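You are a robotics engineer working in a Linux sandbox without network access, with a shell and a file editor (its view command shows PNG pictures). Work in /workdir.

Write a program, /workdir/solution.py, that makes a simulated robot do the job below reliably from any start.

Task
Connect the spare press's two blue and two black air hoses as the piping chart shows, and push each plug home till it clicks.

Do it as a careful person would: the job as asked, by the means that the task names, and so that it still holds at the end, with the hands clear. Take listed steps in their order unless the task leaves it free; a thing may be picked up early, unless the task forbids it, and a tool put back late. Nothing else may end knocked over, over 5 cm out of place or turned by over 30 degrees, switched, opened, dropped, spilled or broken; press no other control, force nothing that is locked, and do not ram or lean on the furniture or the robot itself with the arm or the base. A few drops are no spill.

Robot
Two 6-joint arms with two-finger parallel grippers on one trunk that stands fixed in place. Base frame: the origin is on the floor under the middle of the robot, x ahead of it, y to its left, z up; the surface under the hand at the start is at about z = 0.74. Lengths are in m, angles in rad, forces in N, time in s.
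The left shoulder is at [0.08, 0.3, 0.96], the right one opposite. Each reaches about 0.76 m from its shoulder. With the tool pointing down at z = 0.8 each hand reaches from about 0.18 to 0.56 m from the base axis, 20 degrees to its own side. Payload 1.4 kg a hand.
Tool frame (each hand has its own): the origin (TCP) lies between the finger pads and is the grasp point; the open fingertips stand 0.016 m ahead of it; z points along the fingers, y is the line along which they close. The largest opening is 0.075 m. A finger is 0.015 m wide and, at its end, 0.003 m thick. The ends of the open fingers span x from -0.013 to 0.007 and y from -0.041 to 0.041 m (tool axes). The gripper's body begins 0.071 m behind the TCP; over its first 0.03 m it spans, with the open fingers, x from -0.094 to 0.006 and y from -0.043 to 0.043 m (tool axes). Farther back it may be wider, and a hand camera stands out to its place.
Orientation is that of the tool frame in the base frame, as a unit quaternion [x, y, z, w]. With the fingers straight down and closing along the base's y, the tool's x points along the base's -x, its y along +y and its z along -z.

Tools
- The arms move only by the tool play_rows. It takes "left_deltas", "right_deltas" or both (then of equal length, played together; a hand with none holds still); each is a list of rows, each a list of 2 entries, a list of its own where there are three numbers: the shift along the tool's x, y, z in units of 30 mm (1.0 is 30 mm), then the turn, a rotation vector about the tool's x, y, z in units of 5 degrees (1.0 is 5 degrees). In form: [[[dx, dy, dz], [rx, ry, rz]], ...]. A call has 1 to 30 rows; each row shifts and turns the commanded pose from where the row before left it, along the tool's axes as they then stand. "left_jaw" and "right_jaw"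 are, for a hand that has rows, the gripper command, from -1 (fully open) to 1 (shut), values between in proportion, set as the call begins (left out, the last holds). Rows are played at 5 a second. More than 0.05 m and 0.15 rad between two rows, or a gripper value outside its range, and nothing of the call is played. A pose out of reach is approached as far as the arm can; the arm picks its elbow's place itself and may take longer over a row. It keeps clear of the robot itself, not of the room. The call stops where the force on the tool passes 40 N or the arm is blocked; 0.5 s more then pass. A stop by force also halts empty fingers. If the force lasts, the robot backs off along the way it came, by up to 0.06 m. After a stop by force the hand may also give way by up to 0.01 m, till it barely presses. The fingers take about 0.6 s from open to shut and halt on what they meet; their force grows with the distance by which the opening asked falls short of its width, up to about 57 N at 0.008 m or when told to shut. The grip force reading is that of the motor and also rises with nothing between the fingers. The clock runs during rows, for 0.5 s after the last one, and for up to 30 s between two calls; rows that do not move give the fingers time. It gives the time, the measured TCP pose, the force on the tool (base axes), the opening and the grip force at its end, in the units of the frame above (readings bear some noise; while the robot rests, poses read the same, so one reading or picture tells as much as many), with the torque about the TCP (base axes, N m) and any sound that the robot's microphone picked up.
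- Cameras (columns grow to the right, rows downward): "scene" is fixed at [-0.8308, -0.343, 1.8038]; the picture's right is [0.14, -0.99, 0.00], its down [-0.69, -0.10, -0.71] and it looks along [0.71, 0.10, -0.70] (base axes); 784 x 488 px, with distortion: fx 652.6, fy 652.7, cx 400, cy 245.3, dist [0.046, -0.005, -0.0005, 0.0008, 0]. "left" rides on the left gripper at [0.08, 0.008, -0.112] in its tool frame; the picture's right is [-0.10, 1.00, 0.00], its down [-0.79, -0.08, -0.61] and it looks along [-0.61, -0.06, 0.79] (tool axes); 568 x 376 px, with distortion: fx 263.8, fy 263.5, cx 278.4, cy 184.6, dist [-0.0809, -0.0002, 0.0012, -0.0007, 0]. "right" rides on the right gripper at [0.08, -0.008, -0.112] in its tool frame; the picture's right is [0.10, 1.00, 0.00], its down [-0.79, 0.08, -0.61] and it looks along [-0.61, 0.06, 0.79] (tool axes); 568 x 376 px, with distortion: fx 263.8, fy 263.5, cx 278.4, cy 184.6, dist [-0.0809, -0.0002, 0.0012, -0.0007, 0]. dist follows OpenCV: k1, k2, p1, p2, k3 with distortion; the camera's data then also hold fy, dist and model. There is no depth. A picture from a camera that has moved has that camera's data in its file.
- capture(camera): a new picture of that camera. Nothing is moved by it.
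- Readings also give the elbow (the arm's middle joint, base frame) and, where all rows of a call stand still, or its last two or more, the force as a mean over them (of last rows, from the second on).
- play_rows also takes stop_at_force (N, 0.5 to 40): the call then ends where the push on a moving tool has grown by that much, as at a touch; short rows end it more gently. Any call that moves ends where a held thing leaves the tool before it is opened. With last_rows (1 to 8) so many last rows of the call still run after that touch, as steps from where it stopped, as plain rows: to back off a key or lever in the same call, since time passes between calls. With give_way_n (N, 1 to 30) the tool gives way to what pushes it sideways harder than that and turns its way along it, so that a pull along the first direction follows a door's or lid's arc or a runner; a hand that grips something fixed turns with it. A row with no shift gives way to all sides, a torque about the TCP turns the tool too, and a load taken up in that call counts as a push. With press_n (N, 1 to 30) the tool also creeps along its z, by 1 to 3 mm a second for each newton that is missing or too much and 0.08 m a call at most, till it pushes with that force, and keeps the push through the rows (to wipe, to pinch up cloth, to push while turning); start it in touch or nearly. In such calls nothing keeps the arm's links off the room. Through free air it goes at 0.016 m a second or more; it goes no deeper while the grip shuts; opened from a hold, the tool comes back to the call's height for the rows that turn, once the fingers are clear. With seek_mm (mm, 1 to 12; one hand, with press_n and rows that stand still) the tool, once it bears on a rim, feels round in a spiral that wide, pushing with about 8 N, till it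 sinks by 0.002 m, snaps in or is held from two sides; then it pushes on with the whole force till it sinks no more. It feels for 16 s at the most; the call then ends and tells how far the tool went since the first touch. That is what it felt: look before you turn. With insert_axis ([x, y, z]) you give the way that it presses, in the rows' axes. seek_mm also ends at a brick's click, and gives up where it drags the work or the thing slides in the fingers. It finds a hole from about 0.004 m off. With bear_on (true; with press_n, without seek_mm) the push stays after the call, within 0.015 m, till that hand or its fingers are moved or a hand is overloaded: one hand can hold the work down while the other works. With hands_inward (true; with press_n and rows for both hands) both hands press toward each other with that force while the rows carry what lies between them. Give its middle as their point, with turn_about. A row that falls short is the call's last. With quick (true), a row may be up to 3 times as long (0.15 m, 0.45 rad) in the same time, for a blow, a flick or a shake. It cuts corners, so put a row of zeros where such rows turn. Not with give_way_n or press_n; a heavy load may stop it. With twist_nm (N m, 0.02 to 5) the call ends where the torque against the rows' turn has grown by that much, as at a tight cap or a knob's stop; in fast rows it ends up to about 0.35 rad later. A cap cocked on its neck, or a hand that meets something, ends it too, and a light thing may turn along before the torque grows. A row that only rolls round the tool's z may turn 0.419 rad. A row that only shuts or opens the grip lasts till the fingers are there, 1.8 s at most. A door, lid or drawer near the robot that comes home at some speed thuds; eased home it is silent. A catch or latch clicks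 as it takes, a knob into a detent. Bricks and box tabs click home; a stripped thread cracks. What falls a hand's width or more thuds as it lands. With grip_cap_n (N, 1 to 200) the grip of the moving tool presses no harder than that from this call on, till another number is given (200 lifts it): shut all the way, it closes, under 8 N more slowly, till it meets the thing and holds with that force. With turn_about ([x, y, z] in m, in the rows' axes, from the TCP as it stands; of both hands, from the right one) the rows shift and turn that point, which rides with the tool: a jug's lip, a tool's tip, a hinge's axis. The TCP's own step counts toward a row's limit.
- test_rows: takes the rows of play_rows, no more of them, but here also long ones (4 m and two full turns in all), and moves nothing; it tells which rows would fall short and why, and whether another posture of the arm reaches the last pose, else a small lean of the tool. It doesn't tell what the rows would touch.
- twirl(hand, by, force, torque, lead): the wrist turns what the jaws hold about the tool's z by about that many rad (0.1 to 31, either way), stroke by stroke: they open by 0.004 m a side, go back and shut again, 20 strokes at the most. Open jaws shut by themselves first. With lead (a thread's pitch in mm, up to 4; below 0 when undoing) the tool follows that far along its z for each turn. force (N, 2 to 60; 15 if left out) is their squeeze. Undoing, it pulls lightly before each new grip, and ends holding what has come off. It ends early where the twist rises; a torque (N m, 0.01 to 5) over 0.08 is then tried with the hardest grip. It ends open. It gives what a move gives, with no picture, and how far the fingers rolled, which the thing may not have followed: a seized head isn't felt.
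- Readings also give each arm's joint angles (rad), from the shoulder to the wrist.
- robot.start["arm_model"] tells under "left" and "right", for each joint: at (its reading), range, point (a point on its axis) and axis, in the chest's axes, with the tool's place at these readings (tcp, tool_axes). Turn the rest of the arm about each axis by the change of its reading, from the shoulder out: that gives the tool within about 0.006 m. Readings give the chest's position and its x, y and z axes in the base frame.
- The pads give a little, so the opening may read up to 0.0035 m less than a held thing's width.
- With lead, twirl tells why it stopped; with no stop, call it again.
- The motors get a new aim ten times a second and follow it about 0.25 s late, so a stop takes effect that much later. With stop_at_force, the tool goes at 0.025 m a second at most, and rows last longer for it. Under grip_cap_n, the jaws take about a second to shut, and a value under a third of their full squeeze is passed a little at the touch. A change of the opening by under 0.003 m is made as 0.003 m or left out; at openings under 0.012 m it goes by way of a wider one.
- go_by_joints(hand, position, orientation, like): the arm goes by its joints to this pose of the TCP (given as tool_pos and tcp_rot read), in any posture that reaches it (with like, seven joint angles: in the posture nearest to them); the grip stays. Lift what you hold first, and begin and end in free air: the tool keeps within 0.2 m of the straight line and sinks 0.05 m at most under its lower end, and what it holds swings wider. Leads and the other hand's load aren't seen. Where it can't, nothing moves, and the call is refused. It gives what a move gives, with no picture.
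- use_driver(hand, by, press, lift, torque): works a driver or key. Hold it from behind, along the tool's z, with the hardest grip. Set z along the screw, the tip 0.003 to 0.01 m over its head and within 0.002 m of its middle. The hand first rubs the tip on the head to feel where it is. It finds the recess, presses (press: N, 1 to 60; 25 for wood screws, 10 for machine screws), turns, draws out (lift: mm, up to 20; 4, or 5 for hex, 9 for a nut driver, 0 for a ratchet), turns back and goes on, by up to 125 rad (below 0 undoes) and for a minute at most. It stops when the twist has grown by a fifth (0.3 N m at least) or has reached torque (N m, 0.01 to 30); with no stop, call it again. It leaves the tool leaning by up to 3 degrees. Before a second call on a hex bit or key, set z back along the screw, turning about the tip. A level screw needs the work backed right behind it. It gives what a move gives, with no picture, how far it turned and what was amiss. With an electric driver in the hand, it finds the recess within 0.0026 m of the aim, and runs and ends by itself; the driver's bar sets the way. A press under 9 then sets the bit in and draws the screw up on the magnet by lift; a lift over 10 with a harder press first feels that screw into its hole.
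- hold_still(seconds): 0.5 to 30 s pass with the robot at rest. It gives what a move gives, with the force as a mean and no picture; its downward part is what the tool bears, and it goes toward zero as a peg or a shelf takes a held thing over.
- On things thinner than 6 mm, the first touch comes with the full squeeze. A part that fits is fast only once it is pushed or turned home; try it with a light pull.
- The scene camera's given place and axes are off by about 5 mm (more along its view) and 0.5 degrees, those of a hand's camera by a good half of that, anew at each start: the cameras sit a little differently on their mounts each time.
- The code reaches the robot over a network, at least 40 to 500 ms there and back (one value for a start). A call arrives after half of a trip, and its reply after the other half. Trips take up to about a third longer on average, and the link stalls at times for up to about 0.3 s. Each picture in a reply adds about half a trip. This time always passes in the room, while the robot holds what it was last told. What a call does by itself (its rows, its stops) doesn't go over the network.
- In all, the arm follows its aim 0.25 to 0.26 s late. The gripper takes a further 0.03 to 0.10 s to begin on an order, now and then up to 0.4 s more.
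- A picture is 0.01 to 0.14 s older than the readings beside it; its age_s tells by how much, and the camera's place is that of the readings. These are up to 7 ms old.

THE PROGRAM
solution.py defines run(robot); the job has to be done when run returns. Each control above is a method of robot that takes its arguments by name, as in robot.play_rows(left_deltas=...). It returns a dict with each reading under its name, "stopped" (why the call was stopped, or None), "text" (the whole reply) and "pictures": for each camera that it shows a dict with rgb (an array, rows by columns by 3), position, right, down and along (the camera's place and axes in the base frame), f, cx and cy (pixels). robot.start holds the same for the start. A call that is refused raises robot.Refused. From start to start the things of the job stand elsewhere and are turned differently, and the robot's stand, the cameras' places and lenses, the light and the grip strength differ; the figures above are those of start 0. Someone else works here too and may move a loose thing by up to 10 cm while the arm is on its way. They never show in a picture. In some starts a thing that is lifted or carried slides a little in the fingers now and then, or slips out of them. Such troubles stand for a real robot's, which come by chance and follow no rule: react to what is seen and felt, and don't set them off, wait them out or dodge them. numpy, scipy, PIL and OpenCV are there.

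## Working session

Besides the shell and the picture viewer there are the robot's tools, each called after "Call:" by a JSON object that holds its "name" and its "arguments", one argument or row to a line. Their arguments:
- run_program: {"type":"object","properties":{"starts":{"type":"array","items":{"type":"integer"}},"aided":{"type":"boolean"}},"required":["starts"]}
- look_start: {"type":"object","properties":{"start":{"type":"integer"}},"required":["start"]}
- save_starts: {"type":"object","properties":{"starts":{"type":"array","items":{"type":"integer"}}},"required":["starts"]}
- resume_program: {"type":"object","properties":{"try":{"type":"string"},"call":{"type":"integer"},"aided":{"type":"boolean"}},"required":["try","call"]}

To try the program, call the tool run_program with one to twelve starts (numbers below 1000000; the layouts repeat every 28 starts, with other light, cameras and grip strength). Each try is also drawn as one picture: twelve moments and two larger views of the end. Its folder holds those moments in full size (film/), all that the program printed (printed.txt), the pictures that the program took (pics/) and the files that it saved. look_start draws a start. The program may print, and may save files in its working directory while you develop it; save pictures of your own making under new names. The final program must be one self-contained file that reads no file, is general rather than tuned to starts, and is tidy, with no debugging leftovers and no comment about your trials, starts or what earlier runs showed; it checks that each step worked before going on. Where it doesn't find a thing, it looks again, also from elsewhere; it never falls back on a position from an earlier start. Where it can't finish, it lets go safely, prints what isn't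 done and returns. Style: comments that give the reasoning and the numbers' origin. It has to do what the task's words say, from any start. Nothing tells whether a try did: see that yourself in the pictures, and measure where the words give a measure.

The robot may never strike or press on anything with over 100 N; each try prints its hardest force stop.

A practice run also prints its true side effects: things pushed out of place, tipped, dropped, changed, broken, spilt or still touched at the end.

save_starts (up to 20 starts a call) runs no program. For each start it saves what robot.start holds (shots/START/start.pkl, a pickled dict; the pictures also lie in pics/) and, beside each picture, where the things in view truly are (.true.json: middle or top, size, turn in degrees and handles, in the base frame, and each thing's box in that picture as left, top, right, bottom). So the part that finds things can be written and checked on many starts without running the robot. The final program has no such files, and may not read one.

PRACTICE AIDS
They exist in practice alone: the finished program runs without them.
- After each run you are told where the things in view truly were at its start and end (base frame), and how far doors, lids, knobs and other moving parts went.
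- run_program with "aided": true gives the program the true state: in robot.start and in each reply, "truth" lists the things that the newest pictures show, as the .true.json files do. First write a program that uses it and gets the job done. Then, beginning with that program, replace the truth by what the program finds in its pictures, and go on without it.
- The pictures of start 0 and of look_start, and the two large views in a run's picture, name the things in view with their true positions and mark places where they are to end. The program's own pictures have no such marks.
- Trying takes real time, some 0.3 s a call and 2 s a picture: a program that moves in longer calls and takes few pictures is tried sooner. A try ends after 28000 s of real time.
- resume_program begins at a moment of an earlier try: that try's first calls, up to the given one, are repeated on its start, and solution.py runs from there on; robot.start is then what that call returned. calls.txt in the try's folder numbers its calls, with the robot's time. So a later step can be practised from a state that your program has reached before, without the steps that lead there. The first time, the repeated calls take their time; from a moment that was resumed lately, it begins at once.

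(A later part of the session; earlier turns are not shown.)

```bash
cd /workdir; wc -l src/*.py; cat src/10_kin.py src/20_cam.py src/30_press.py
```

```text
  162 src/10_kin.py
  172 src/20_cam.py
  134 src/30_press.py
  169 src/35_plug.py
  162 src/40_arm.py
  305 src/50_bench.py
  170 src/60_plan.py
  295 src/65_hands.py
  310 src/70_job.py
 1879 total
import cv2
import numpy as np
from scipy import ndimage
from scipy.sparse import csr_matrix
from scipy.sparse.csgraph import dijkstra
from scipy.spatial.transform import Rotation

DEG = np.pi / 180
MM = 1e-3
TABLE = 0.74
UP = np.array([0.0, 0.0, 1.0])


# ---------------------------------------------------------------- frames

def unit(v):
    v = np.asarray(v, float)
    return v / np.maximum(np.linalg.norm(v, axis=-1, keepdims=True), 1e-12)


def wrap(angle):
    return (angle + np.pi) % (2 * np.pi) - np.pi


def spin(axis, angle):
    """Rotation about x (0), y (1) or z (2); the angle may be an array."""
    c, s = np.cos(angle), np.sin(angle)
    i, j = (axis + 1) % 3, (axis + 2) % 3
    R = np.zeros(np.shape(angle) + (3, 3))
    R[..., axis, axis] = 1
    R[..., i, i], R[..., i, j], R[..., j, i], R[..., j, j] = c, -s, s, c
    return R


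def frame(R, p):
    p = np.asarray(p, float)
    T = np.zeros(np.broadcast_shapes(np.shape(R)[:-2], p.shape[:-1]) + (4, 4))
    T[..., :3, :3], T[..., :3, 3], T[..., 3, 3] = R, p, 1
    return T


def inverse(T):
    return frame(T[:3, :3].T, -T[:3, :3].T @ T[:3, 3])


def apply(T, X):
    return np.asarray(X, float) @ T[:3, :3].T + T[:3, 3]


def twist(x):
    """The frame for six numbers: a rotation vector and a shift."""
    R = Rotation.from_rotvec(np.array(x[..., :3]).reshape(-1, 3)).as_matrix()
    return frame(R.reshape(x.shape[:-1] + (3, 3)), x[..., 3:])


def untwist(T):
    return np.r_[Rotation.from_matrix(T[:3, :3]).as_rotvec(), T[:3, 3]]


def shifted(T, d):
    return frame(T[..., :3, :3], T[..., :3, 3] + d)


def between(A, B, share):
    return A @ twist(share * untwist(inverse(A) @ B))


def heading_of(v):
    return np.arctan2(v[..., 1], v[..., 0])


def level(heading):
    return np.stack([np.cos(heading), np.sin(heading), np.zeros_like(heading)], -1)


FINGERS_DOWN = np.diag([-1.0, 1.0, -1.0])


def attitude(heading, pitch, roll=0.0):
    """Tool axes: the camera looks along the heading, and pitch leans the fingertips that way."""
    return spin(2, heading) @ spin(0, roll) @ spin(1, -np.asarray(pitch)) @ FINGERS_DOWN


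# ---------------------------------------------------------------- the arms' geometry
# Link lengths and joint ranges are those of robot.start["arm_model"]. Its third joint never
# moves, and the signs are changed so that both arms share one set of formulas.

SIDE = {'left': 1, 'right': -1}
SHOULDER, UPPER_ARM, FOREARM, WRIST_DROP = 0.02, 0.264, (0.245, 0.06), 0.074
WRIST_TO_TCP = np.array([0.044, 0.0, 0.1663])
JOINT_LOW = np.array([-2.58, -1.536, 0.55, -1.536, -1.536, -2.06])  # elbow: short of stretched
JOINT_HIGH = np.array([2.58, 2.06, 3.054, 1.536, 1.536, 2.06])


def arm_base(hand):
    return np.array([0.06, 0.3 * SIDE[hand], 0.96])


def chain(hand, q):
    """The tool's frame, and each joint's axis and a point on it; q may be an array of postures."""
    q = np.moveaxis(q, -1, 0)
    R, p = spin(2, q[0]), arm_base(hand)
    axes, points = [R[..., 2]], [p]
    for angle, link in ((q[1], (SHOULDER, 0, 0)), (q[2] - np.pi / 2, (0, 0, UPPER_ARM)),
                        (q[3] - np.pi / 2, (FOREARM[0], 0, FOREARM[1]))):
        p = p + R @ link
        R = R @ spin(1, angle)
        axes.append(R[..., 1])
        points.append(p)
    p = p - R[..., 2] * WRIST_DROP
    for axis, angle in ((0, q[4]), (2, q[5])):
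        R = R @ spin(axis, angle)
        axes.append(R[..., axis])
        points.append(p)
    R = R @ FINGERS_DOWN
    return frame(R, p + R @ WRIST_TO_TCP), axes, points


def tool_frame(hand, q):
    return chain(hand, q)[0]


def jacobian(hand, q, point=(0, 0, 0)):
    """How a point of the tool moves with each joint (3 x 6)."""
    T, axes, points = chain(hand, q)
    return np.cross(axes, apply(T, point) - points).T


def joints_for(hand, T):
    """Elbow-up joint angles for one tool frame or an array of them; NaN where out of reach."""
    R = T[..., :3, :3]
    wrist = T[..., :3, 3] - R @ WRIST_TO_TCP - arm_base(hand)
    swing = heading_of(wrist)
    M = spin(2, -swing) @ R @ FINGERS_DOWN
    lean = np.arctan2(M[..., 0, 2], M[..., 2, 2])
    out = np.hypot(wrist[..., 0], wrist[..., 1]) - SHOULDER + WRIST_DROP * np.sin(lean)
    up = wrist[..., 2] + WRIST_DROP * np.cos(lean)
    fore = np.hypot(*FOREARM)
    cosine = (out ** 2 + up ** 2 - UPPER_ARM ** 2 - fore ** 2) / (2 * UPPER_ARM * fore)
    bend = np.arccos(np.where(np.abs(cosine) <= 1, cosine, np.nan))
    shoulder = np.arctan2(out, up) - np.arctan2(fore * np.sin(bend), UPPER_ARM + fore * np.cos(bend))
    elbow = bend + np.arctan2(FOREARM[1], FOREARM[0])
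    return np.stack([swing, shoulder, elbow, lean - shoulder - elbow + np.pi,
                     -np.arcsin(M[..., 1, 2].clip(-1, 1)), np.arctan2(M[..., 1, 0], M[..., 1, 1])], -1)


def joint_room(q):
    """How far the tightest joint is from its end; negative where out of reach."""
    return np.nan_to_num(np.minimum(q - JOINT_LOW, JOINT_HIGH - q), nan=-1.0).min(-1)


def polar(hand, T):
    """A tool frame as bearing and distance from the shoulder, height, heading less bearing, pitch and roll."""
    x, y, _ = T[:3, 3] - arm_base(hand)
    heading, roll, lean = Rotation.from_matrix(T[:3, :3] @ FINGERS_DOWN).as_euler('ZXY')
    return np.array([np.arctan2(y, x), np.hypot(x, y), T[2, 3], wrap(heading - np.arctan2(y, x)), -lean, roll])


def from_polar(hand, x):
    bearing, distance, height, heading, pitch, roll = np.moveaxis(x, -1, 0)
    place = arm_base(hand) * [1, 1, 0] + distance[..., None] * level(bearing) + height[..., None] * UP
    return frame(attitude(bearing + heading, pitch, roll), place)


# ---------------------------------------------------------------- pictures

def rescale(a, low, high):
    return np.clip((a - low) / (high - low), 0, 1)


def blur(a, sigma):
    return cv2.GaussianBlur(a, (0, 0), sigma)


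def sample(a, uv):
    """Values of a map at sub-pixel places."""
    return ndimage.map_coordinates(a, [uv[..., 1], uv[..., 0]], order=1, mode='nearest')


def camera_frame(picture):
    axes = np.array([picture['right'], picture['down'], picture['along']]).T
    return frame(Rotation.from_matrix(axes).as_matrix(), picture['position'])


# A finger in tool axes (mm), measured in hand pictures: z, its thickness there, and the x of
# its slanting edge. The edge next to the camera is straight.
FINGER = np.array([[16, 2.5, -7], [14, 2.8, -10.7], [0, 5.1, -22.1], [-15, 8.2, -31.3], [-28, 13.9, -39.9],
                   [-43, 20, -55], [-53, 25, -70], [-62, 27, -84]]) * MM
FINGER_BACK, FINGERTIP, FINGER_RIM = 6.5 * MM, 16 * MM, 0.9 * MM


class Shot:
    """A picture from a hand, with the best known frame of its camera."""

    def __init__(self, picture, pose, opening):
        self.rgb = picture['rgb'].astype(np.float32)
        self.size = np.array(self.rgb.shape[1::-1])
        self.focal = np.array([picture['f'], picture.get('fy', picture['f'])])
        self.centre = np.array([picture['cx'], picture['cy']])
        self.dist = np.array(picture.get('dist', np.zeros(5)), float)
        self.pose, self.opening = pose, opening
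        self.view = None  # the camera's frame relative to the press, where the picture shows that
        self.free = np.ones(self.rgb.shape[:2], bool)
        self.maps = None  # what material each pixel shows

    def project(self, X, pose=None):
        """Pixels of the points X (..., n, 3); those behind the camera land far outside."""
        pose = self.pose if pose is None else pose
        c = (X - pose[..., None, :3, 3]) @ pose[..., :3, :3]
        depth = np.maximum(c[..., 2], 1e-3)
        x, y = c[..., 0] / depth, c[..., 1] / depth
        k1, k2, p1, p2, k3 = self.dist
        r2 = np.minimum(x * x + y * y, 3.0)  # the lens model folds over beyond this
        radial = 1 + r2 * (k1 + r2 * (k2 + r2 * k3))
        xy = np.stack([x * radial + 2 * p1 * x * y + p2 * (r2 + 2 * x * x),
                       y * radial + 2 * p2 * x * y + p1 * (r2 + 2 * y * y)], -1)
        return np.where(x[..., None] ** 2 + y[..., None] ** 2 < 9, xy * self.focal + self.centre, -1e3)

    def shows(self, uv):
        """Whether pixels lie inside the picture and clear of the hand itself."""
        i = np.rint(uv).astype(int)
        inside = ((i >= 2) & (i < self.size - 2)).all(-1)
        i = np.clip(i, 0, self.size - 1)
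        return inside & self.free[i[..., 1], i[..., 0]]

    def mask_hand(self, mount):
        """Marks the pixels that the fingers and the gripper's body cover."""
        half = self.opening / 2
        parts = [[(x, s * (half + t) * k + s * half * (1 - k), z) for z, t, far in FINGER[i:i + 2]
                  for x, k in ((FINGER_BACK, 0), (FINGER_BACK, 1), (far, 0))]
                 for s in (-1, 1) for i in range(len(FINGER) - 1)]
        wide = half + 29 * MM
        parts.append([(x, s * y, z) for s in (-1, 1) for x, y, z in
                      ((FINGER_BACK, wide, -0.06), (-0.05, wide, -0.07), (-0.012, 0.056, -0.074),
                       (-0.02, 0.058, -0.1), (-0.03, 0.04, -0.135))])
        covered = np.zeros(self.free.shape, np.uint8)
        for part in parts:
            hull = cv2.convexHull(np.rint(self.project(np.array(part), mount)).astype(np.int32))
            cv2.fillConvexPoly(covered, hull, 1)
        self.free = cv2.dilate(covered, cv2.getStructuringElement(cv2.MORPH_ELLIPSE, (7, 7))) == 0


class Edges:
    """Points on a thing's edges, each with the edge's direction, its outer side and its kind."""

    def __init__(self):
        self.rows, self.kinds = [], []

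    def line(self, a, b, outward, kind, count):
        a, b = np.array(a, float), np.array(b, float)
        for t in (np.arange(count) + 1) / (count + 1):
            self.rows.append([a + (b - a) * t, unit(b - a), outward])
            self.kinds.append(kind)

    def done(self):
        self.point, self.along, self.outward = np.array(self.rows, float).transpose(1, 0, 2)
        self.kind = np.array(self.kinds)
        return self


def find_edges(shot, pose, edges, use, maps, reach):
    """Looks across each edge, up to reach pixels, for the steepest fall of its kind's map."""
    X = edges.point[use]
    uv = shot.project(X, pose)
    normal = unit(shot.project(X + edges.along[use] * 1e-4, pose) - uv)[:, ::-1] * [1, -1]
    normal *= np.sign(((shot.project(X + edges.outward[use] * 1e-4, pose) - uv) * normal).sum(1))[:, None]
    steps = np.arange(-reach - 1, reach + 1.01, 0.5)
    profile = np.zeros((len(X), len(steps)))
    for kind in set(edges.kind[use]):
        rows = edges.kind[use] == kind
        profile[rows] = sample(maps[kind], uv[rows, None] + normal[rows, None] * steps[:, None])
    fall, steps = profile[:, :-2] - profile[:, 2:], steps[1:-1]
    i, j = np.arange(len(X)), (fall * np.exp(-0.5 * (steps / reach) ** 2))[:, 1:-1].argmax(1) + 1
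    before, peak, after = fall[i, j - 1], fall[i, j], fall[i, j + 1]
    offset = steps[j] + np.clip(0.25 * (before - after) / np.minimum(before + after - 2 * peak, -1e-6), -0.5, 0.5)
    return uv + normal * offset[:, None], normal, peak


def fit_edges(shot, pose, edges, usable, maps, reaches, expected, spread, pivot=np.eye(4)):
    """Moves the camera's frame till the edges lie on the picture's.

    expected and spread (6 x 6 covariance, of moves about the pivot frame) are what is known beforehand.
    Returns the frame, what the edges alone tell of it (inverse covariance), and which edges were
    looked for and were found.
    """
    def move(x):
        return pivot @ twist(x) @ inverse(pivot)

    nudges, prior = move(np.vstack([np.zeros(6), 1e-5 * np.eye(6)])), np.linalg.inv(spread)
    for reach in reaches:
        use = usable(pose)
        found, normal, strength = find_edges(shot, pose, edges, use, maps, reach)
        for _ in range(3):
            miss = ((shot.project(edges.point[use], pose @ nudges) - found) * normal).sum(-1)
            J, miss = (miss[1:] - miss[0]).T / 1e-5, miss[0]
            # Neighbouring points err together, so each counts as good to 0.7 pixels only.
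            weight = rescale(strength, 0.02, 0.06) / (1 + (3 * miss / reach) ** 2) / 0.7 ** 2
            info = J.T @ (J * weight[:, None])
            pull = J.T @ (weight * miss) + prior @ untwist(inverse(expected @ pivot) @ pose @ pivot)
            pose = pose @ move(-np.linalg.solve(info + prior, pull))
    hit = use.copy()
    hit[use] = (np.abs(miss) < 0.8) & (strength > 0.03)
    return pose, info, use, hit


def spread_of(angle, length):
    return np.diag(np.repeat([angle, length], 3) ** 2)


def finger_edges(opening):
    edges = Edges()
    for s in (-1, 1):
        inner = s * opening / 2
        for (z0, t0, far0), (z1, t1, far1) in zip(FINGER[1:5], FINGER[2:6]):
            edges.line((FINGER_BACK, inner + s * t0, z0), (FINGER_BACK, inner + s * t1, z1), (0, s, 0), 'hand', 6)
            if z1 > -0.03:
                edges.line((far0, inner + s * FINGER_RIM, z0), (far1, inner + s * FINGER_RIM, z1), (0, -s, 0), 'hand', 6)
        edges.line((5.4 * MM, inner, FINGERTIP), (5.4 * MM, inner + s * FINGER[0, 1], FINGERTIP), (0, 0, 1), 'hand', 3)
    return edges.done()


def fit_mount(shot, given):
    """Where the camera truly sits on the hand, from the outline of the open fingers.

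    Returns that frame and the share of the outline that was found.
    """
    bright = blur(shot.rgb[..., 1], 0.7)
    maps = {'hand': -bright / np.percentile(bright, 75)}
    edges = finger_edges(shot.opening)
    everything = np.ones(len(edges.point), bool)
    fits = [fit_edges(shot, shifted(given, d), edges, lambda pose: everything, maps, (10, 7, 4, 2, 1.5), given,
                      spread_of(0.3 * DEG, 3 * MM)) for d in np.vstack([np.zeros(3), 4 * MM * np.eye(3), -4 * MM * np.eye(3)])]
    mount, _, _, hit = max(fits, key=lambda fit: fit[3].sum())
    return mount, hit.mean()


# ---------------------------------------------------------------- the press
# Its frame: u runs from LEFT to RIGHT, v backwards, z up from the table. The sizes were measured
# in hand pictures, with the plate's 0.42 m as the scale.

PORT_U = {'LEFT A': -0.18, 'LEFT B': -0.14, '1': -0.051, '2': -0.017, '3': 0.017, '4': 0.051,
          'RIGHT B': 0.14, 'RIGHT A': 0.18}
MOUTH_V, PORT_Z, BORE, RING = -0.0597, 0.0451, 2.26 * MM, 6.95 * MM
PLATE_U, PLATE_V, PLATE_TOP, BLOCK_TOP, BEVEL = 0.2108, 0.0653, 0.01, 0.0653, (-0.0467, 0.063)
PORT_LABEL, NAME_LABEL = (0.0113, -0.043, -0.023), (0.1273, 0.1925, 0.0002, 0.0208)
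PRESS_BOXES = np.array([[(-PLATE_U, -PLATE_V, 0), (PLATE_U, PLATE_V, PLATE_TOP)],
                        [(-0.0705, -0.047, 0), (0.0705, -0.007, BLOCK_TOP)],  # valve
                        [(-0.022, -0.022, 0), (0.022, -0.009, 0.094)],  # its knob
                        [(-0.104, 0.005, 0), (0.104, 0.05, 0.06)],  # rams and work
                        [(-0.195, -0.047, 0), (-0.123, 0.048, BLOCK_TOP)],  # cylinders
                        [(0.123, -0.047, 0), (0.195, 0.048, BLOCK_TOP)],
                        [(-0.125, -0.008, 0), (-0.104, 0.05, 0.086)],  # uprights
                        [(0.104, -0.008, 0), (0.125, 0.05, 0.086)]])


def mouth(port):
    return np.array([PORT_U[port], MOUTH_V, PORT_Z])


def press_edges():
    edges = Edges()

    def label(u0, u1, v0, v1, kind, count, front):
        edges.line((u0, *front), (u1, *front), (0, -1, 0), kind, count)
        edges.line((u0, v1, BLOCK_TOP), (u1, v1, BLOCK_TOP), (0, 1, 0), kind, count)
        for u, out in ((u0, -1), (u1, 1)):
            edges.line((u, v0, BLOCK_TOP), (u, v1, BLOCK_TOP), (out, 0, 0), kind, 3)

    for port, u in PORT_U.items():
        # The block's bright bevel outshines the label's front edge right behind it.
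        label(u - PORT_LABEL[0], u + PORT_LABEL[0], *PORT_LABEL[1:], 'white', 3, BEVEL)
        for kind, radius, angles in (('bore', BORE, range(0, 360, 45)), ('brass', RING, range(180, 361, 36))):
            for angle in angles:
                out = spin(1, -angle * DEG)[:, 0]
                point, along = mouth(port) + radius * out, np.cross(out, (0, 1, 0)) * MM
                edges.line(point - along, point + along, out, kind, 1)
    for s in (-1, 1):
        label(*sorted((s * NAME_LABEL[0], s * NAME_LABEL[1])), *NAME_LABEL[2:], 'blue', 7, (NAME_LABEL[2], BLOCK_TOP))
        edges.line((s * PLATE_U, -PLATE_V, PLATE_TOP), (s * PLATE_U, PLATE_V, PLATE_TOP), (s, 0, 0), 'plate', 12)
    edges.line((-PLATE_U, -PLATE_V, PLATE_TOP), (PLATE_U, -PLATE_V, PLATE_TOP), (0, -1, 0), 'plate', 48)
    return edges.done()


PRESS_EDGES = press_edges()


def press_maps(shot, sigma):
    """For each kind of edge a map that is higher on its inner side, whatever the exposure."""
    r, g, b = np.log(blur(shot.rgb, sigma) + 12).transpose(2, 0, 1)
    light = (r + g + b) / 3
    return {'white': light, 'bore': -0.7 * light, 'blue': 0.6 * (b - r), 'brass': r - b,
            'plate': r - g + 0.3 * light}


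def hidden_by(boxes, X, eye, margin):
    way = eye - X + 1e-9
    ends = (boxes[:, :, None] + np.array([-1, 1])[:, None, None] * margin - X) / way
    enter, leave = ends.min(1).max(-1), ends.max(1).min(-1)
    return ((leave > np.maximum(enter, 0)) & (enter < 1)).any(0)


def press_score(shot, maps, poses, across):
    """For each camera frame, how well the press's parts stand out from what lies beside them."""
    pick = np.flatnonzero(PRESS_EDGES.kind != 'bore')[::2]
    point, out = PRESS_EDGES.point[pick], PRESS_EDGES.outward[pick] * across
    kinds = list(maps)
    layer = np.tile([kinds.index(kind) for kind in PRESS_EDGES.kind[pick]], 2)
    stack = np.pad(np.where(shot.free, np.array(list(maps.values())), np.nan), ((0, 0), (1, 1), (1, 1)),
                   constant_values=np.nan)
    X, scores = np.vstack([point - out, point + out]).astype(np.float32), []
    for part in np.array_split(poses.astype(np.float32), len(poses) // 500 + 1):
        i = np.clip(shot.project(X, part) + 1.5, 0, shot.size + 1).astype(int)
        inner, outer = np.split(stack[layer, i[..., 1], i[..., 0]], 2, axis=1)
        scores.append(np.nansum(np.clip((inner - outer) / 0.2, -1, 1) - 0.25, axis=1))
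    return np.concatenate(scores)


def climb(shot, poses, keep):
    """Lets the best camera frames wander uphill side by side, and drops the poorer as they go."""
    rng = np.random.default_rng(0)
    for sigma, across, step, rounds in ((2.0, 6 * MM, 1.0, 5), (1.4, 4 * MM, 0.6, 5), (1.0, 2.5 * MM, 0.3, 5)):
        maps = press_maps(shot, sigma)
        poses = poses[np.argsort(-press_score(shot, maps, poses, across))[:keep]]
        for _ in range(rounds):
            # Turning about the press's part nearest the camera leaves the picture about in place.
            pivot = frame(np.eye(3), np.c_[poses[:, 0, 3].clip(-0.15, 0.15), np.tile((-0.04, 0.05), (len(poses), 1))])
            nudge = rng.normal(size=(16, len(poses), 6)) * np.repeat([1.5 * DEG, 3.5 * MM], 3) * step
            nudge[0] = 0
            tried = pivot @ twist(nudge) @ np.linalg.inv(pivot) @ poses
            scores = press_score(shot, maps, tried.reshape(-1, 4, 4), across).reshape(16, -1)
            poses = tried[scores.argmax(0), np.arange(len(poses))]
        keep = max(keep // 3, 3)
    return poses[np.argsort(-scores.max(0))[:3]]


def fit_press(shot, starts, expected, spread, plugged=(), least=20):
    """The camera's frame relative to the press and what the picture tells of it, or None."""
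    edges, maps = PRESS_EDGES, press_maps(shot, 0.7)
    on_port = np.isin(edges.kind, ('bore', 'brass'))
    covered = np.zeros(len(on_port), bool)
    for port in plugged:
        covered |= on_port & (np.abs(edges.point[:, 0] - PORT_U[port]) < 0.012)

    def usable(pose):
        to_eye = pose[:3, 3] - edges.point
        slant, far = unit(to_eye), np.linalg.norm(to_eye, axis=1) > 0.3
        return (shot.shows(shot.project(edges.point, pose)) & ~hidden_by(PRESS_BOXES, edges.point, pose[:3, 3], -MM) & ~covered
                & np.where(on_port, -slant[:, 1] > 0.4, slant[:, 2] > 0.25) & ~(far & (edges.kind == 'bore')))

    fits = [fit_edges(shot, pose, edges, usable, maps, (4, 3, 2, 1.5), expected, spread) for pose in starts]
    pose, info, use, hit = max(fits, key=lambda fit: fit[3].sum() - 0.4 * fit[2].sum())
    marks = edges.kind != 'plate'
    if (hit & marks).sum() < least or (hit & marks).sum() < 0.55 * (use & marks).sum() or hit.sum() < 0.6 * use.sum():
        return None
    return pose, info


def search_press(shot):
    """Camera frames, relative to the press, to begin a fit from when it may stand anywhere in view."""
    x, y = np.meshgrid(np.arange(-0.1, 0.8, 0.012), np.arange(-0.8, 0.8, 0.012))
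    places = np.c_[x.ravel(), y.ravel(), np.full(x.size, TABLE)]
    uv = shot.project(places)
    near = np.linalg.norm(places - shot.pose[:3, 3], axis=1) < 0.62
    places = places[near & ((uv > -40) & (uv < shot.size + 40)).all(1)]
    # Its ports face the robot, give or take 40 degrees.
    yaws = heading_of(places) - np.pi / 2 + np.arange(-40, 41, 5)[:, None] * DEG
    poses = np.linalg.inv(frame(spin(2, yaws), places).reshape(-1, 4, 4)) @ shot.pose
    return climb(shot, poses, 120) if len(poses) else []
```

```bash
cd /workdir; cat src/35_plug.py src/40_arm.py
```

```text
# ---------------------------------------------------------------- plugs and hoses
# A plug's frame: x runs to its nose, z up, and the origin is the middle of its 40 mm.

TIP, COLLAR_END, PLUG_R, NOSE_R, HOSE_R = 0.02, -0.0077, 5.85 * MM, 2.2 * MM, 2.9 * MM  # from close pictures
CONE = (-0.022, 3.3 * MM), (-0.0165, PLUG_R)  # between the hose and the collar
LYING_Z = TABLE + 0.007
HOSE_LENGTH, LEG = 0.38, 0.2  # between its plugs, and from a plug's middle to its bend
COLOURS = ('blue', 'black')
# How far off a guess at a plug's frame may be: in roll, tilt and heading, then along, across and in height.
LYING = np.array([1e-4, 5 * DEG, 8 * DEG, 5 * MM, 5 * MM, 0.5 * MM])
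PINCHED = np.array([1e-4, 5 * DEG, 2 * DEG, 3 * MM, 1 * MM, 0.5 * MM])
SLID = np.array([1e-4, 8 * DEG, 1 * DEG, 5 * MM, 0.5 * MM, 5 * MM])


def materials(shot):
    """For each pixel, how much it looks like the table, blue, black or bare metal.

    Colours are taken relative to the grey gripper and in logarithms, which holds in shadows too. The
    table has green about 0.46 over red (less in its sheen), and a blue hose has blue 0.3 over green.
    """
    logs = np.log(blur(shot.rgb, 0.6) + 4)
    logs -= np.median(logs[cv2.erode((~shot.free).astype(np.uint8), np.ones((15, 15))) > 0], axis=0)
    r, g, b = logs.transpose(2, 0, 1)
    plain = cv2.erode(((g - r > 0.2) & (g - b > 0.03) & shot.free).astype(np.float32), np.ones((3, 3)))

    def on_table(a, usual):
        return (blur(a * plain, 8) + 1e-3 * usual) / (blur(plain, 8) + 1e-3)

    grey, bluish = 1 - rescale((g - r) / on_table(g - r, 0.46), 0.4, 0.8), rescale(b - g, -0.04, 0.16)
    light = g - on_table(g, 0.85)
    table, blue = (1 - grey) * (1 - bluish), (1 - grey) * bluish
    black = (1 - rescale(light, -0.6, -0.2)) * np.maximum(grey, 0.5) * (1 - blue)
    # Another hose may lie beside a plug, but not far from open table.
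    clear = np.maximum(table, 0.6 * np.maximum(blue, black) * rescale(blur(table, 8), 0.35, 0.55))
    return {'table': table, 'blue': blue, 'black': black, 'clear': clear,
            'metal': grey * rescale(light, -0.55, -0.1),
            'blue edge': 0.5 * np.exp(light) * (np.exp(b - g) - np.exp(r - g)), 'black edge': -0.6 * np.minimum(np.exp(light), 1.1), 'metal edge': r - g}


def patch(xs, ys):
    return np.array([(x, y, 0) for x in xs for y in ys]) * MM


# Where a plug's parts show in a cut through its axis (mm), and how much each counts.
PARTS = [('metal', patch((-2, 1.5, 5, 8), (-3.5, 0, 3.5)), 2.0),
         ('metal', patch((13, 16), (0,)), 0.5),
         ('colour', patch((-16, -13, -10), (-3.5, 0, 3.5)), 2.0),
         ('colour', patch((-21, -25, -29, -33), (0,)), 1.0),
         ('clear', patch((26, 31), (-2, 2)), 0.5)]
PARTS += [('clear', np.vstack([patch((-14, -7, 0, 7), (10 * s,)), patch((-25, -31, 17, 21), (7.5 * s,))]), 1.2) for s in (-1, 1)]


def plug_score(shot, colour, frames):
    """How much a plug at each frame is like the picture, from 0 to 1; a missing part spoils it."""
    total, poses = 0, np.linalg.inv(frames) @ shot.pose
    # Seen at a slant, the skin of the thick parts shows beyond the cut.
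    skin = unit(poses[:, None, :3, 3] * [0, 1, 1]) * 4 * MM
    for part, points, weight in PARTS:
        uv = shot.project(points + skin * (len(points) > 8), poses)
        values = np.where(shot.shows(uv), sample(shot.maps[colour if part == 'colour' else part], uv), 0.5)
        total = total + weight * np.log(0.05 + 0.95 * values.mean(1))
    return np.exp(total / sum(weight for _, _, weight in PARTS))


def spot_plugs(shot, places, ground, least=0.76):
    """The plugs that lie at any of the places (a grid), given what material shows at each."""
    metal = blur(ground['metal'], 1.2)
    likely = (metal > 0.35) & (blur(ground['table'], 5) > 0.35) & (metal >= cv2.dilate(metal, np.ones((3, 3))) - 0.1)
    found = []
    for colour in COLOURS:
        here = places[likely & (cv2.dilate(blur(ground[colour], 1.2), np.ones((13, 13))) > 0.4)]
        if not len(here):
            continue
        headings = np.arange(0, 360, 15)[:, None] * DEG
        frames = frame(spin(2, headings), here - 3 * MM * level(headings)).reshape(-1, 4, 4)
        scores = plug_score(shot, colour, frames)
        while scores.max() > least - 0.1:
            best = frames[scores.argmax()]
            scores[(np.linalg.norm(frames[:, :3, 3] - best[:3, 3], axis=1) < 0.01) & (frames[:, :3, 0] @ best[:3, 0] > 0.3)] = 0
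            for step in (2, 1, 1, 0.5):
                moves = np.array([(0, 0, 4 * DEG * a, x * MM, y * MM, 0) for a in (0, -1, 1) for x in (0, -1, 1) for y in (0, -1, 1)])
                tried = best @ twist(moves * step)
                fits = plug_score(shot, colour, tried)
                best = tried[fits.argmax()]
            found.append((colour, best, fits.max()))
    kept = []
    for colour, place, score in sorted(found, key=lambda plug: -plug[2]):
        spine = patch((-14, -6, 2, 10), (0,))
        if score < least or any(np.linalg.norm(apply(place, spine)[:, None] - apply(other.pose, spine), axis=2).min() < 0.009
                                for other in kept):
            continue
        # A hose that passes something bright may score fairly, but has not a plug's outline.
        if score > 0.9 or fit_plug(shot, colour, shot.pose, place, LYING)[1] > 0.52:
            kept.append(Plug(shot, colour, place, score))
    return kept


def plug_edges(eye, colour):
    """The outline of a plug as seen from the eye, and the line between its collar and its metal."""
    edges, top = Edges(), unit(eye * [0, 1, 1])
    side, x = np.cross(top, (1, 0, 0)), np.array([1.0, 0, 0])
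    for s in (side, -side):
        for back, front, radius, kind, count in ((-0.028, -0.024, HOSE_R, colour, 2), (CONE[1][0], COLLAR_END, PLUG_R, colour, 5),
                                                 (-0.005, 0.01, PLUG_R, 'metal', 5), (TIP - 0.004, TIP, NOSE_R, 'metal', 3)):
            edges.line(back * x + radius * s, front * x + radius * s, s, f'{kind} edge', count)
        (back, thin), (front, thick) = CONE
        turn = np.clip((thick - thin) / (front - back) * (eye[0] - front) / (eye @ top), -0.8, 0.8)
        out = turn * top + np.sqrt(1 - turn ** 2) * s
        edges.line(back * x + thin * out, front * x + thick * out, s, f'{colour} edge', 4)
    for angle in np.linspace(-0.8, 0.8, 7):
        out = np.cos(angle) * top + np.sin(angle) * side
        point, along = COLLAR_END * x + PLUG_R * out, np.cross(out, x) * MM
        edges.line(point - along, point + along, x, f'{colour} edge', 1)
    ahead = unit(np.cross(side, eye - TIP * x))
    ahead *= np.sign(ahead[0])
    for angle in (-0.5, -0.17, 0.17, 0.5):  # the tip is round
        out = np.cos(angle) * ahead + np.sin(angle) * side
        point, along = (TIP - NOSE_R) * x + NOSE_R * out, np.cross(out, eye) * MM
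        edges.line(point - along, point + along, out, 'metal edge', 1)
    return edges.done()


def cone_shift(shot, colour, pose):
    """How much wider than expected the plug's cone shows (pixels), which tells that it lies farther back.

    Light and blur widen the hose behind it alike, so that is taken off.
    """
    edges = plug_edges(pose[:3, 3], colour)
    rear = edges.point[:, 0] < CONE[1][0]
    found, normal, _ = find_edges(shot, pose, edges, rear, shot.maps, 4)
    wider, hose = ((found - shot.project(edges.point[rear], pose)) * normal).sum(1), edges.point[rear, 0] < CONE[0][0]
    return wider[~hose].mean() - wider[hose].mean()


def fit_plug(shot, colour, camera, guess, spread, reaches=(4, 3, 2, 1.5)):
    """The plug's frame from its outline, and the share of the outline that was found."""
    pose = expected = inverse(guess) @ camera
    for reach in reaches:
        edges = plug_edges(pose[:3, 3], colour)
        pose, _, use, hit = fit_edges(shot, pose, edges, lambda pose: shot.shows(shot.project(edges.point, pose)),
                                      shot.maps, (reach,), expected, np.diag(np.square(spread)), inverse(expected))
    return camera @ inverse(pose), hit.sum() / max(use.sum(), 20)


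class Plug:
    """A loose plug as last seen, with the best places for the fingers beside it."""

    def __init__(self, shot, colour, pose, score):
        self.shot, self.colour, self.pose, self.score = shot, colour, pose, score
        offsets, self.faces, self.crowding = np.arange(8, 21), [], 0
        for s in (1, -1):
            uv = shot.project(apply(pose, patch(range(-18, 7, 3), s * offsets) - 3 * MM * UP))
            taken = np.where(shot.shows(uv), 1 - sample(shot.maps['table'], uv), 0.1).reshape(-1, len(offsets))
            taken = np.sort(taken, axis=0)[-4:].mean(0)
            # A fingertip needs 3 mm and some play; what lies between it and the plug would be pinched along.
            costs = [taken[i:i + 6].mean() + 0.5 * taken[1:i + 1].max(initial=0) + 0.015 * (6 - i) for i in range(7)]
            self.faces.append(s * (offsets[np.argmin(costs)] + 1) * MM)
            self.crowding += min(costs)

    @property
    def place(self):
        return self.pose[:3, 3]

    @property
    def bend(self):
        """About where the middle of its hose lies."""
        return apply(self.pose, (-LEG, 0, 0))


# ---------------------------------------------------------------- moving an arm
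# Measured by pushing: each joint is a spring between its aim and its angle (N m / rad), and
# friction leaves it short of the aim by about DEAD_BAND (rad).

STIFFNESS = np.array([80, 80, 80, 10, 10, 10.0])
DEAD_BAND = np.array([5, 14, 12, 12, 12, 12]) * 1e-3
WIDEST, SHUT = 0.075, 0.0
SHORT = 'the arm fell short'


def droop(q):
    """What shoulder and elbow bend, unread, under the hand: 0.05 rad per metre of lever, fitted to pictures."""
    fore = np.hypot(*FOREARM) * np.sin(q[..., 1] + q[..., 2] - np.arctan2(FOREARM[1], FOREARM[0]))
    return 0.05 * (fore[..., None] * [0, 1, 1, 0, 0, 0] + UPPER_ARM * np.sin(q[..., 1:2]) * [0, 1, 0, 0, 0, 0])


class Setback(Exception):
    """A step did not work out; the job goes on from a fresh look."""


class Arm:
    """One arm. Frames given to it are true ones: it allows for what its joint readings are off by."""

    def __init__(self, robot, hand):
        self.robot, self.hand = robot, hand
        self.error = np.zeros(9)  # what each joint is off by, and the tool's place in the first posture
        self.lag = np.array([-DEAD_BAND, DEAD_BAND])  # aim less angle, after turning either way
        self.aim = None  # the commanded frame, while it is known
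        self.snaps, self.shot = 0, None
        self.held = None  # the frame of what the fingers hold, in tool axes
        self.read(robot.start)
        self.first = self.q
        self.given_mount = inverse(tool_frame(hand, self.q)) @ camera_frame(robot.start['pictures'][hand])
        self.mount = self.given_mount

    def read(self, reply):
        q, s = reply[f'{self.hand}_joint angles'], SIDE[self.hand]
        q = np.array([-s * q[0], q[1], q[3], q[4], s * (q[5] - np.pi / 2), s * q[6]])
        # The tool's place is given more finely than the angles.
        rest = reply[f'{self.hand}_tool_pos'] - tool_frame(self.hand, q)[:3, 3]
        self.q = q + np.linalg.pinv(jacobian(self.hand, q), rcond=0.05) @ rest
        self.opening = reply[f'{self.hand}_width']
        self.force = np.array(reply[f'{self.hand}_force'])
        self.snaps += sum(word in line for line in reply['text'].split('\n') if line.startswith('heard')
                          for word in ('snap', 'click'))

    def shift(self, error):
        """However the joints are off, the readings are true to millimetres where the hand starts."""
        bent = self.first + droop(self.first) + error[:6]
        return (tool_frame(self.hand, self.first) - tool_frame(self.hand, bent))[:3, 3] + error[6:]

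    def pose_with(self, error):
        return shifted(tool_frame(self.hand, self.q + droop(self.q) + error[:6]), self.shift(error))

    @property
    def pose(self):
        return self.pose_with(self.error)

    def angles(self, poses):
        """What the joints read at these true frames; NaN where out of reach."""
        q = joints_for(self.hand, shifted(np.asarray(poses), -self.shift(self.error)))
        return q - droop(q) - self.error[:6]

    def look(self):
        picture = self.robot.capture(camera=self.hand)['pictures'][self.hand]
        shot = Shot(picture, self.pose @ self.mount, self.opening)
        shot.mask_hand(self.mount)
        shot.maps, self.shot = materials(shot), shot
        return shot

    def take_hold(self):
        """Makes the commanded frame known again, by commanding the present one."""
        self.aim = tool_frame(self.hand, self.q)
        try:
            self.read(self.robot.go_by_joints(hand=self.hand, position=self.aim[:3, 3].tolist(),
                                              orientation=Rotation.from_matrix(self.aim[:3, :3]).as_quat().tolist()))
        except self.robot.Refused:
            pass  # it is then off by the joints' lag, which settle() takes up

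    def play(self, aims, step, opening=None, pause=0):
        """Commands the joint angles in turn, step metres a row. Returns why it was stopped, or None."""
        goals = [tool_frame(self.hand, q) for q in aims]
        jaw = {} if opening is None else {f'{self.hand}_jaw': float(1 - 2 * opening / WIDEST)}
        while True:
            # The robot itself drops a command that lies 0.2 m off.
            if self.aim is None or np.linalg.norm((self.aim - tool_frame(self.hand, self.q))[:3, 3]) > 0.19:
                self.take_hold()
            frames = [self.aim]
            for goal in goals:
                whole = untwist(inverse(frames[-1]) @ goal)
                count = int(max(np.linalg.norm(whole[3:]) / step, np.linalg.norm(whole[:3]) / min(5 * step, 0.14))) + 1
                frames += list(frames[-1] @ twist(whole * np.arange(1, count + 1)[:, None] / count))
            frames, goals = frames[:31] + frames[-1:] * pause, frames[31:]
            rows = [untwist(inverse(before) @ after) for before, after in zip(frames, frames[1:])]
            rows = [[(row[3:] / 0.03).tolist(), (row[:3] / (5 * DEG)).tolist()] for row in rows]
            try:
                reply = self.robot.play_rows(**{f'{self.hand}_deltas': rows}, **jaw)
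            except self.robot.Refused as why:
                raise Setback(str(why)) from why
            self.read(reply)
            if reply['stopped']:
                self.aim = tool_frame(self.hand, self.q)
                return reply['stopped']
            self.aim = None if 'short by' in reply['text'] else frames[-1]
            if not goals:
                return SHORT if self.aim is None else None

    def grip(self, opening):
        self.play([], 0, opening, pause=5)

    def joints(self, poses):
        q = self.angles(poses)
        if np.isnan(q).any():
            raise Setback('a pose is out of reach')
        return np.clip(q, JOINT_LOW - [0, 0, 0.1, 0, 0, 0] + 0.035, JOINT_HIGH - 0.035)

    def lead(self, turn):
        """What to add to the aims, so that joints turning so get there. Idle ones are held mid-band."""
        return self.lag.mean(0) + np.clip(turn / 0.0015, -1, 1) * (self.lag[1] - self.lag[0]) / 2

    def follow(self, poses, step=0.02, opening=None, free=True):
        """Moves through the frames. With free, nothing is touched, and the lag is learnt from the result."""
        goals = self.joints(poses)
        turns = np.diff(np.vstack([self.q, goals]), axis=0)
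        aims = goals + self.lead(turns)
        stopped = self.play(aims, step, opening)
        if stopped == SHORT:  # maybe only on the way
            stopped = self.play(aims[-1:], step)
            if stopped in (None, SHORT) and np.linalg.norm(self.pose[:3, 3] - poses[-1][:3, 3]) < (0.012 if free else 0.03):
                return
        if stopped:
            raise Setback(stopped)
        for j in np.flatnonzero((np.abs(turns[-1]) > 0.0015) & free):
            way = int(turns[-1, j] > 0)
            seen = np.clip(aims[-1, j] - self.q[j], -3 * DEAD_BAND[j], 3 * DEAD_BAND[j])
            self.lag[way, j] += 0.7 * (seen - self.lag[way, j])
            band = np.clip(self.lag[1, j] - self.lag[0, j], DEAD_BAND[j], 3 * DEAD_BAND[j])
            self.lag[1 - way, j] = self.lag[way, j] + (-band if way else band)

    def settle(self, goal, within=MM, point=(0, 0, 0), tries=4):
        """Closes in on the frame till the given point of the tool is there."""
        for _ in range(tries):
            miss = untwist(inverse(self.pose) @ goal)[:3]
            if np.linalg.norm(apply(self.pose, point) - apply(goal, point)) < within and np.abs(miss).max() < 0.02:
                return
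            self.follow([goal], 0.012)

    def push(self, line, point, *forces):
        """Pushes with these forces in turn (vectors, N) at a point of the tool, keeping the attitude of the frame line.

        The aim is the frame on the line that the tool has got to, plus what the springs give under
        the force. Pressing by the robot's own control would fold the soft wrist instead.
        """
        way = unit(forces[-1] * [1, 1, 0])
        goal = shifted(line, way * (way @ (apply(self.pose, point) - apply(line, point)) + 2 * MM))
        return self.play(self.joints(goal) + np.array(forces) @ jacobian(self.hand, self.q, point) / STIFFNESS, 0.016)

    def relax(self):
        """Takes the push off, without moving."""
        self.play([self.q + self.lag.mean(0)], 0.025)
```

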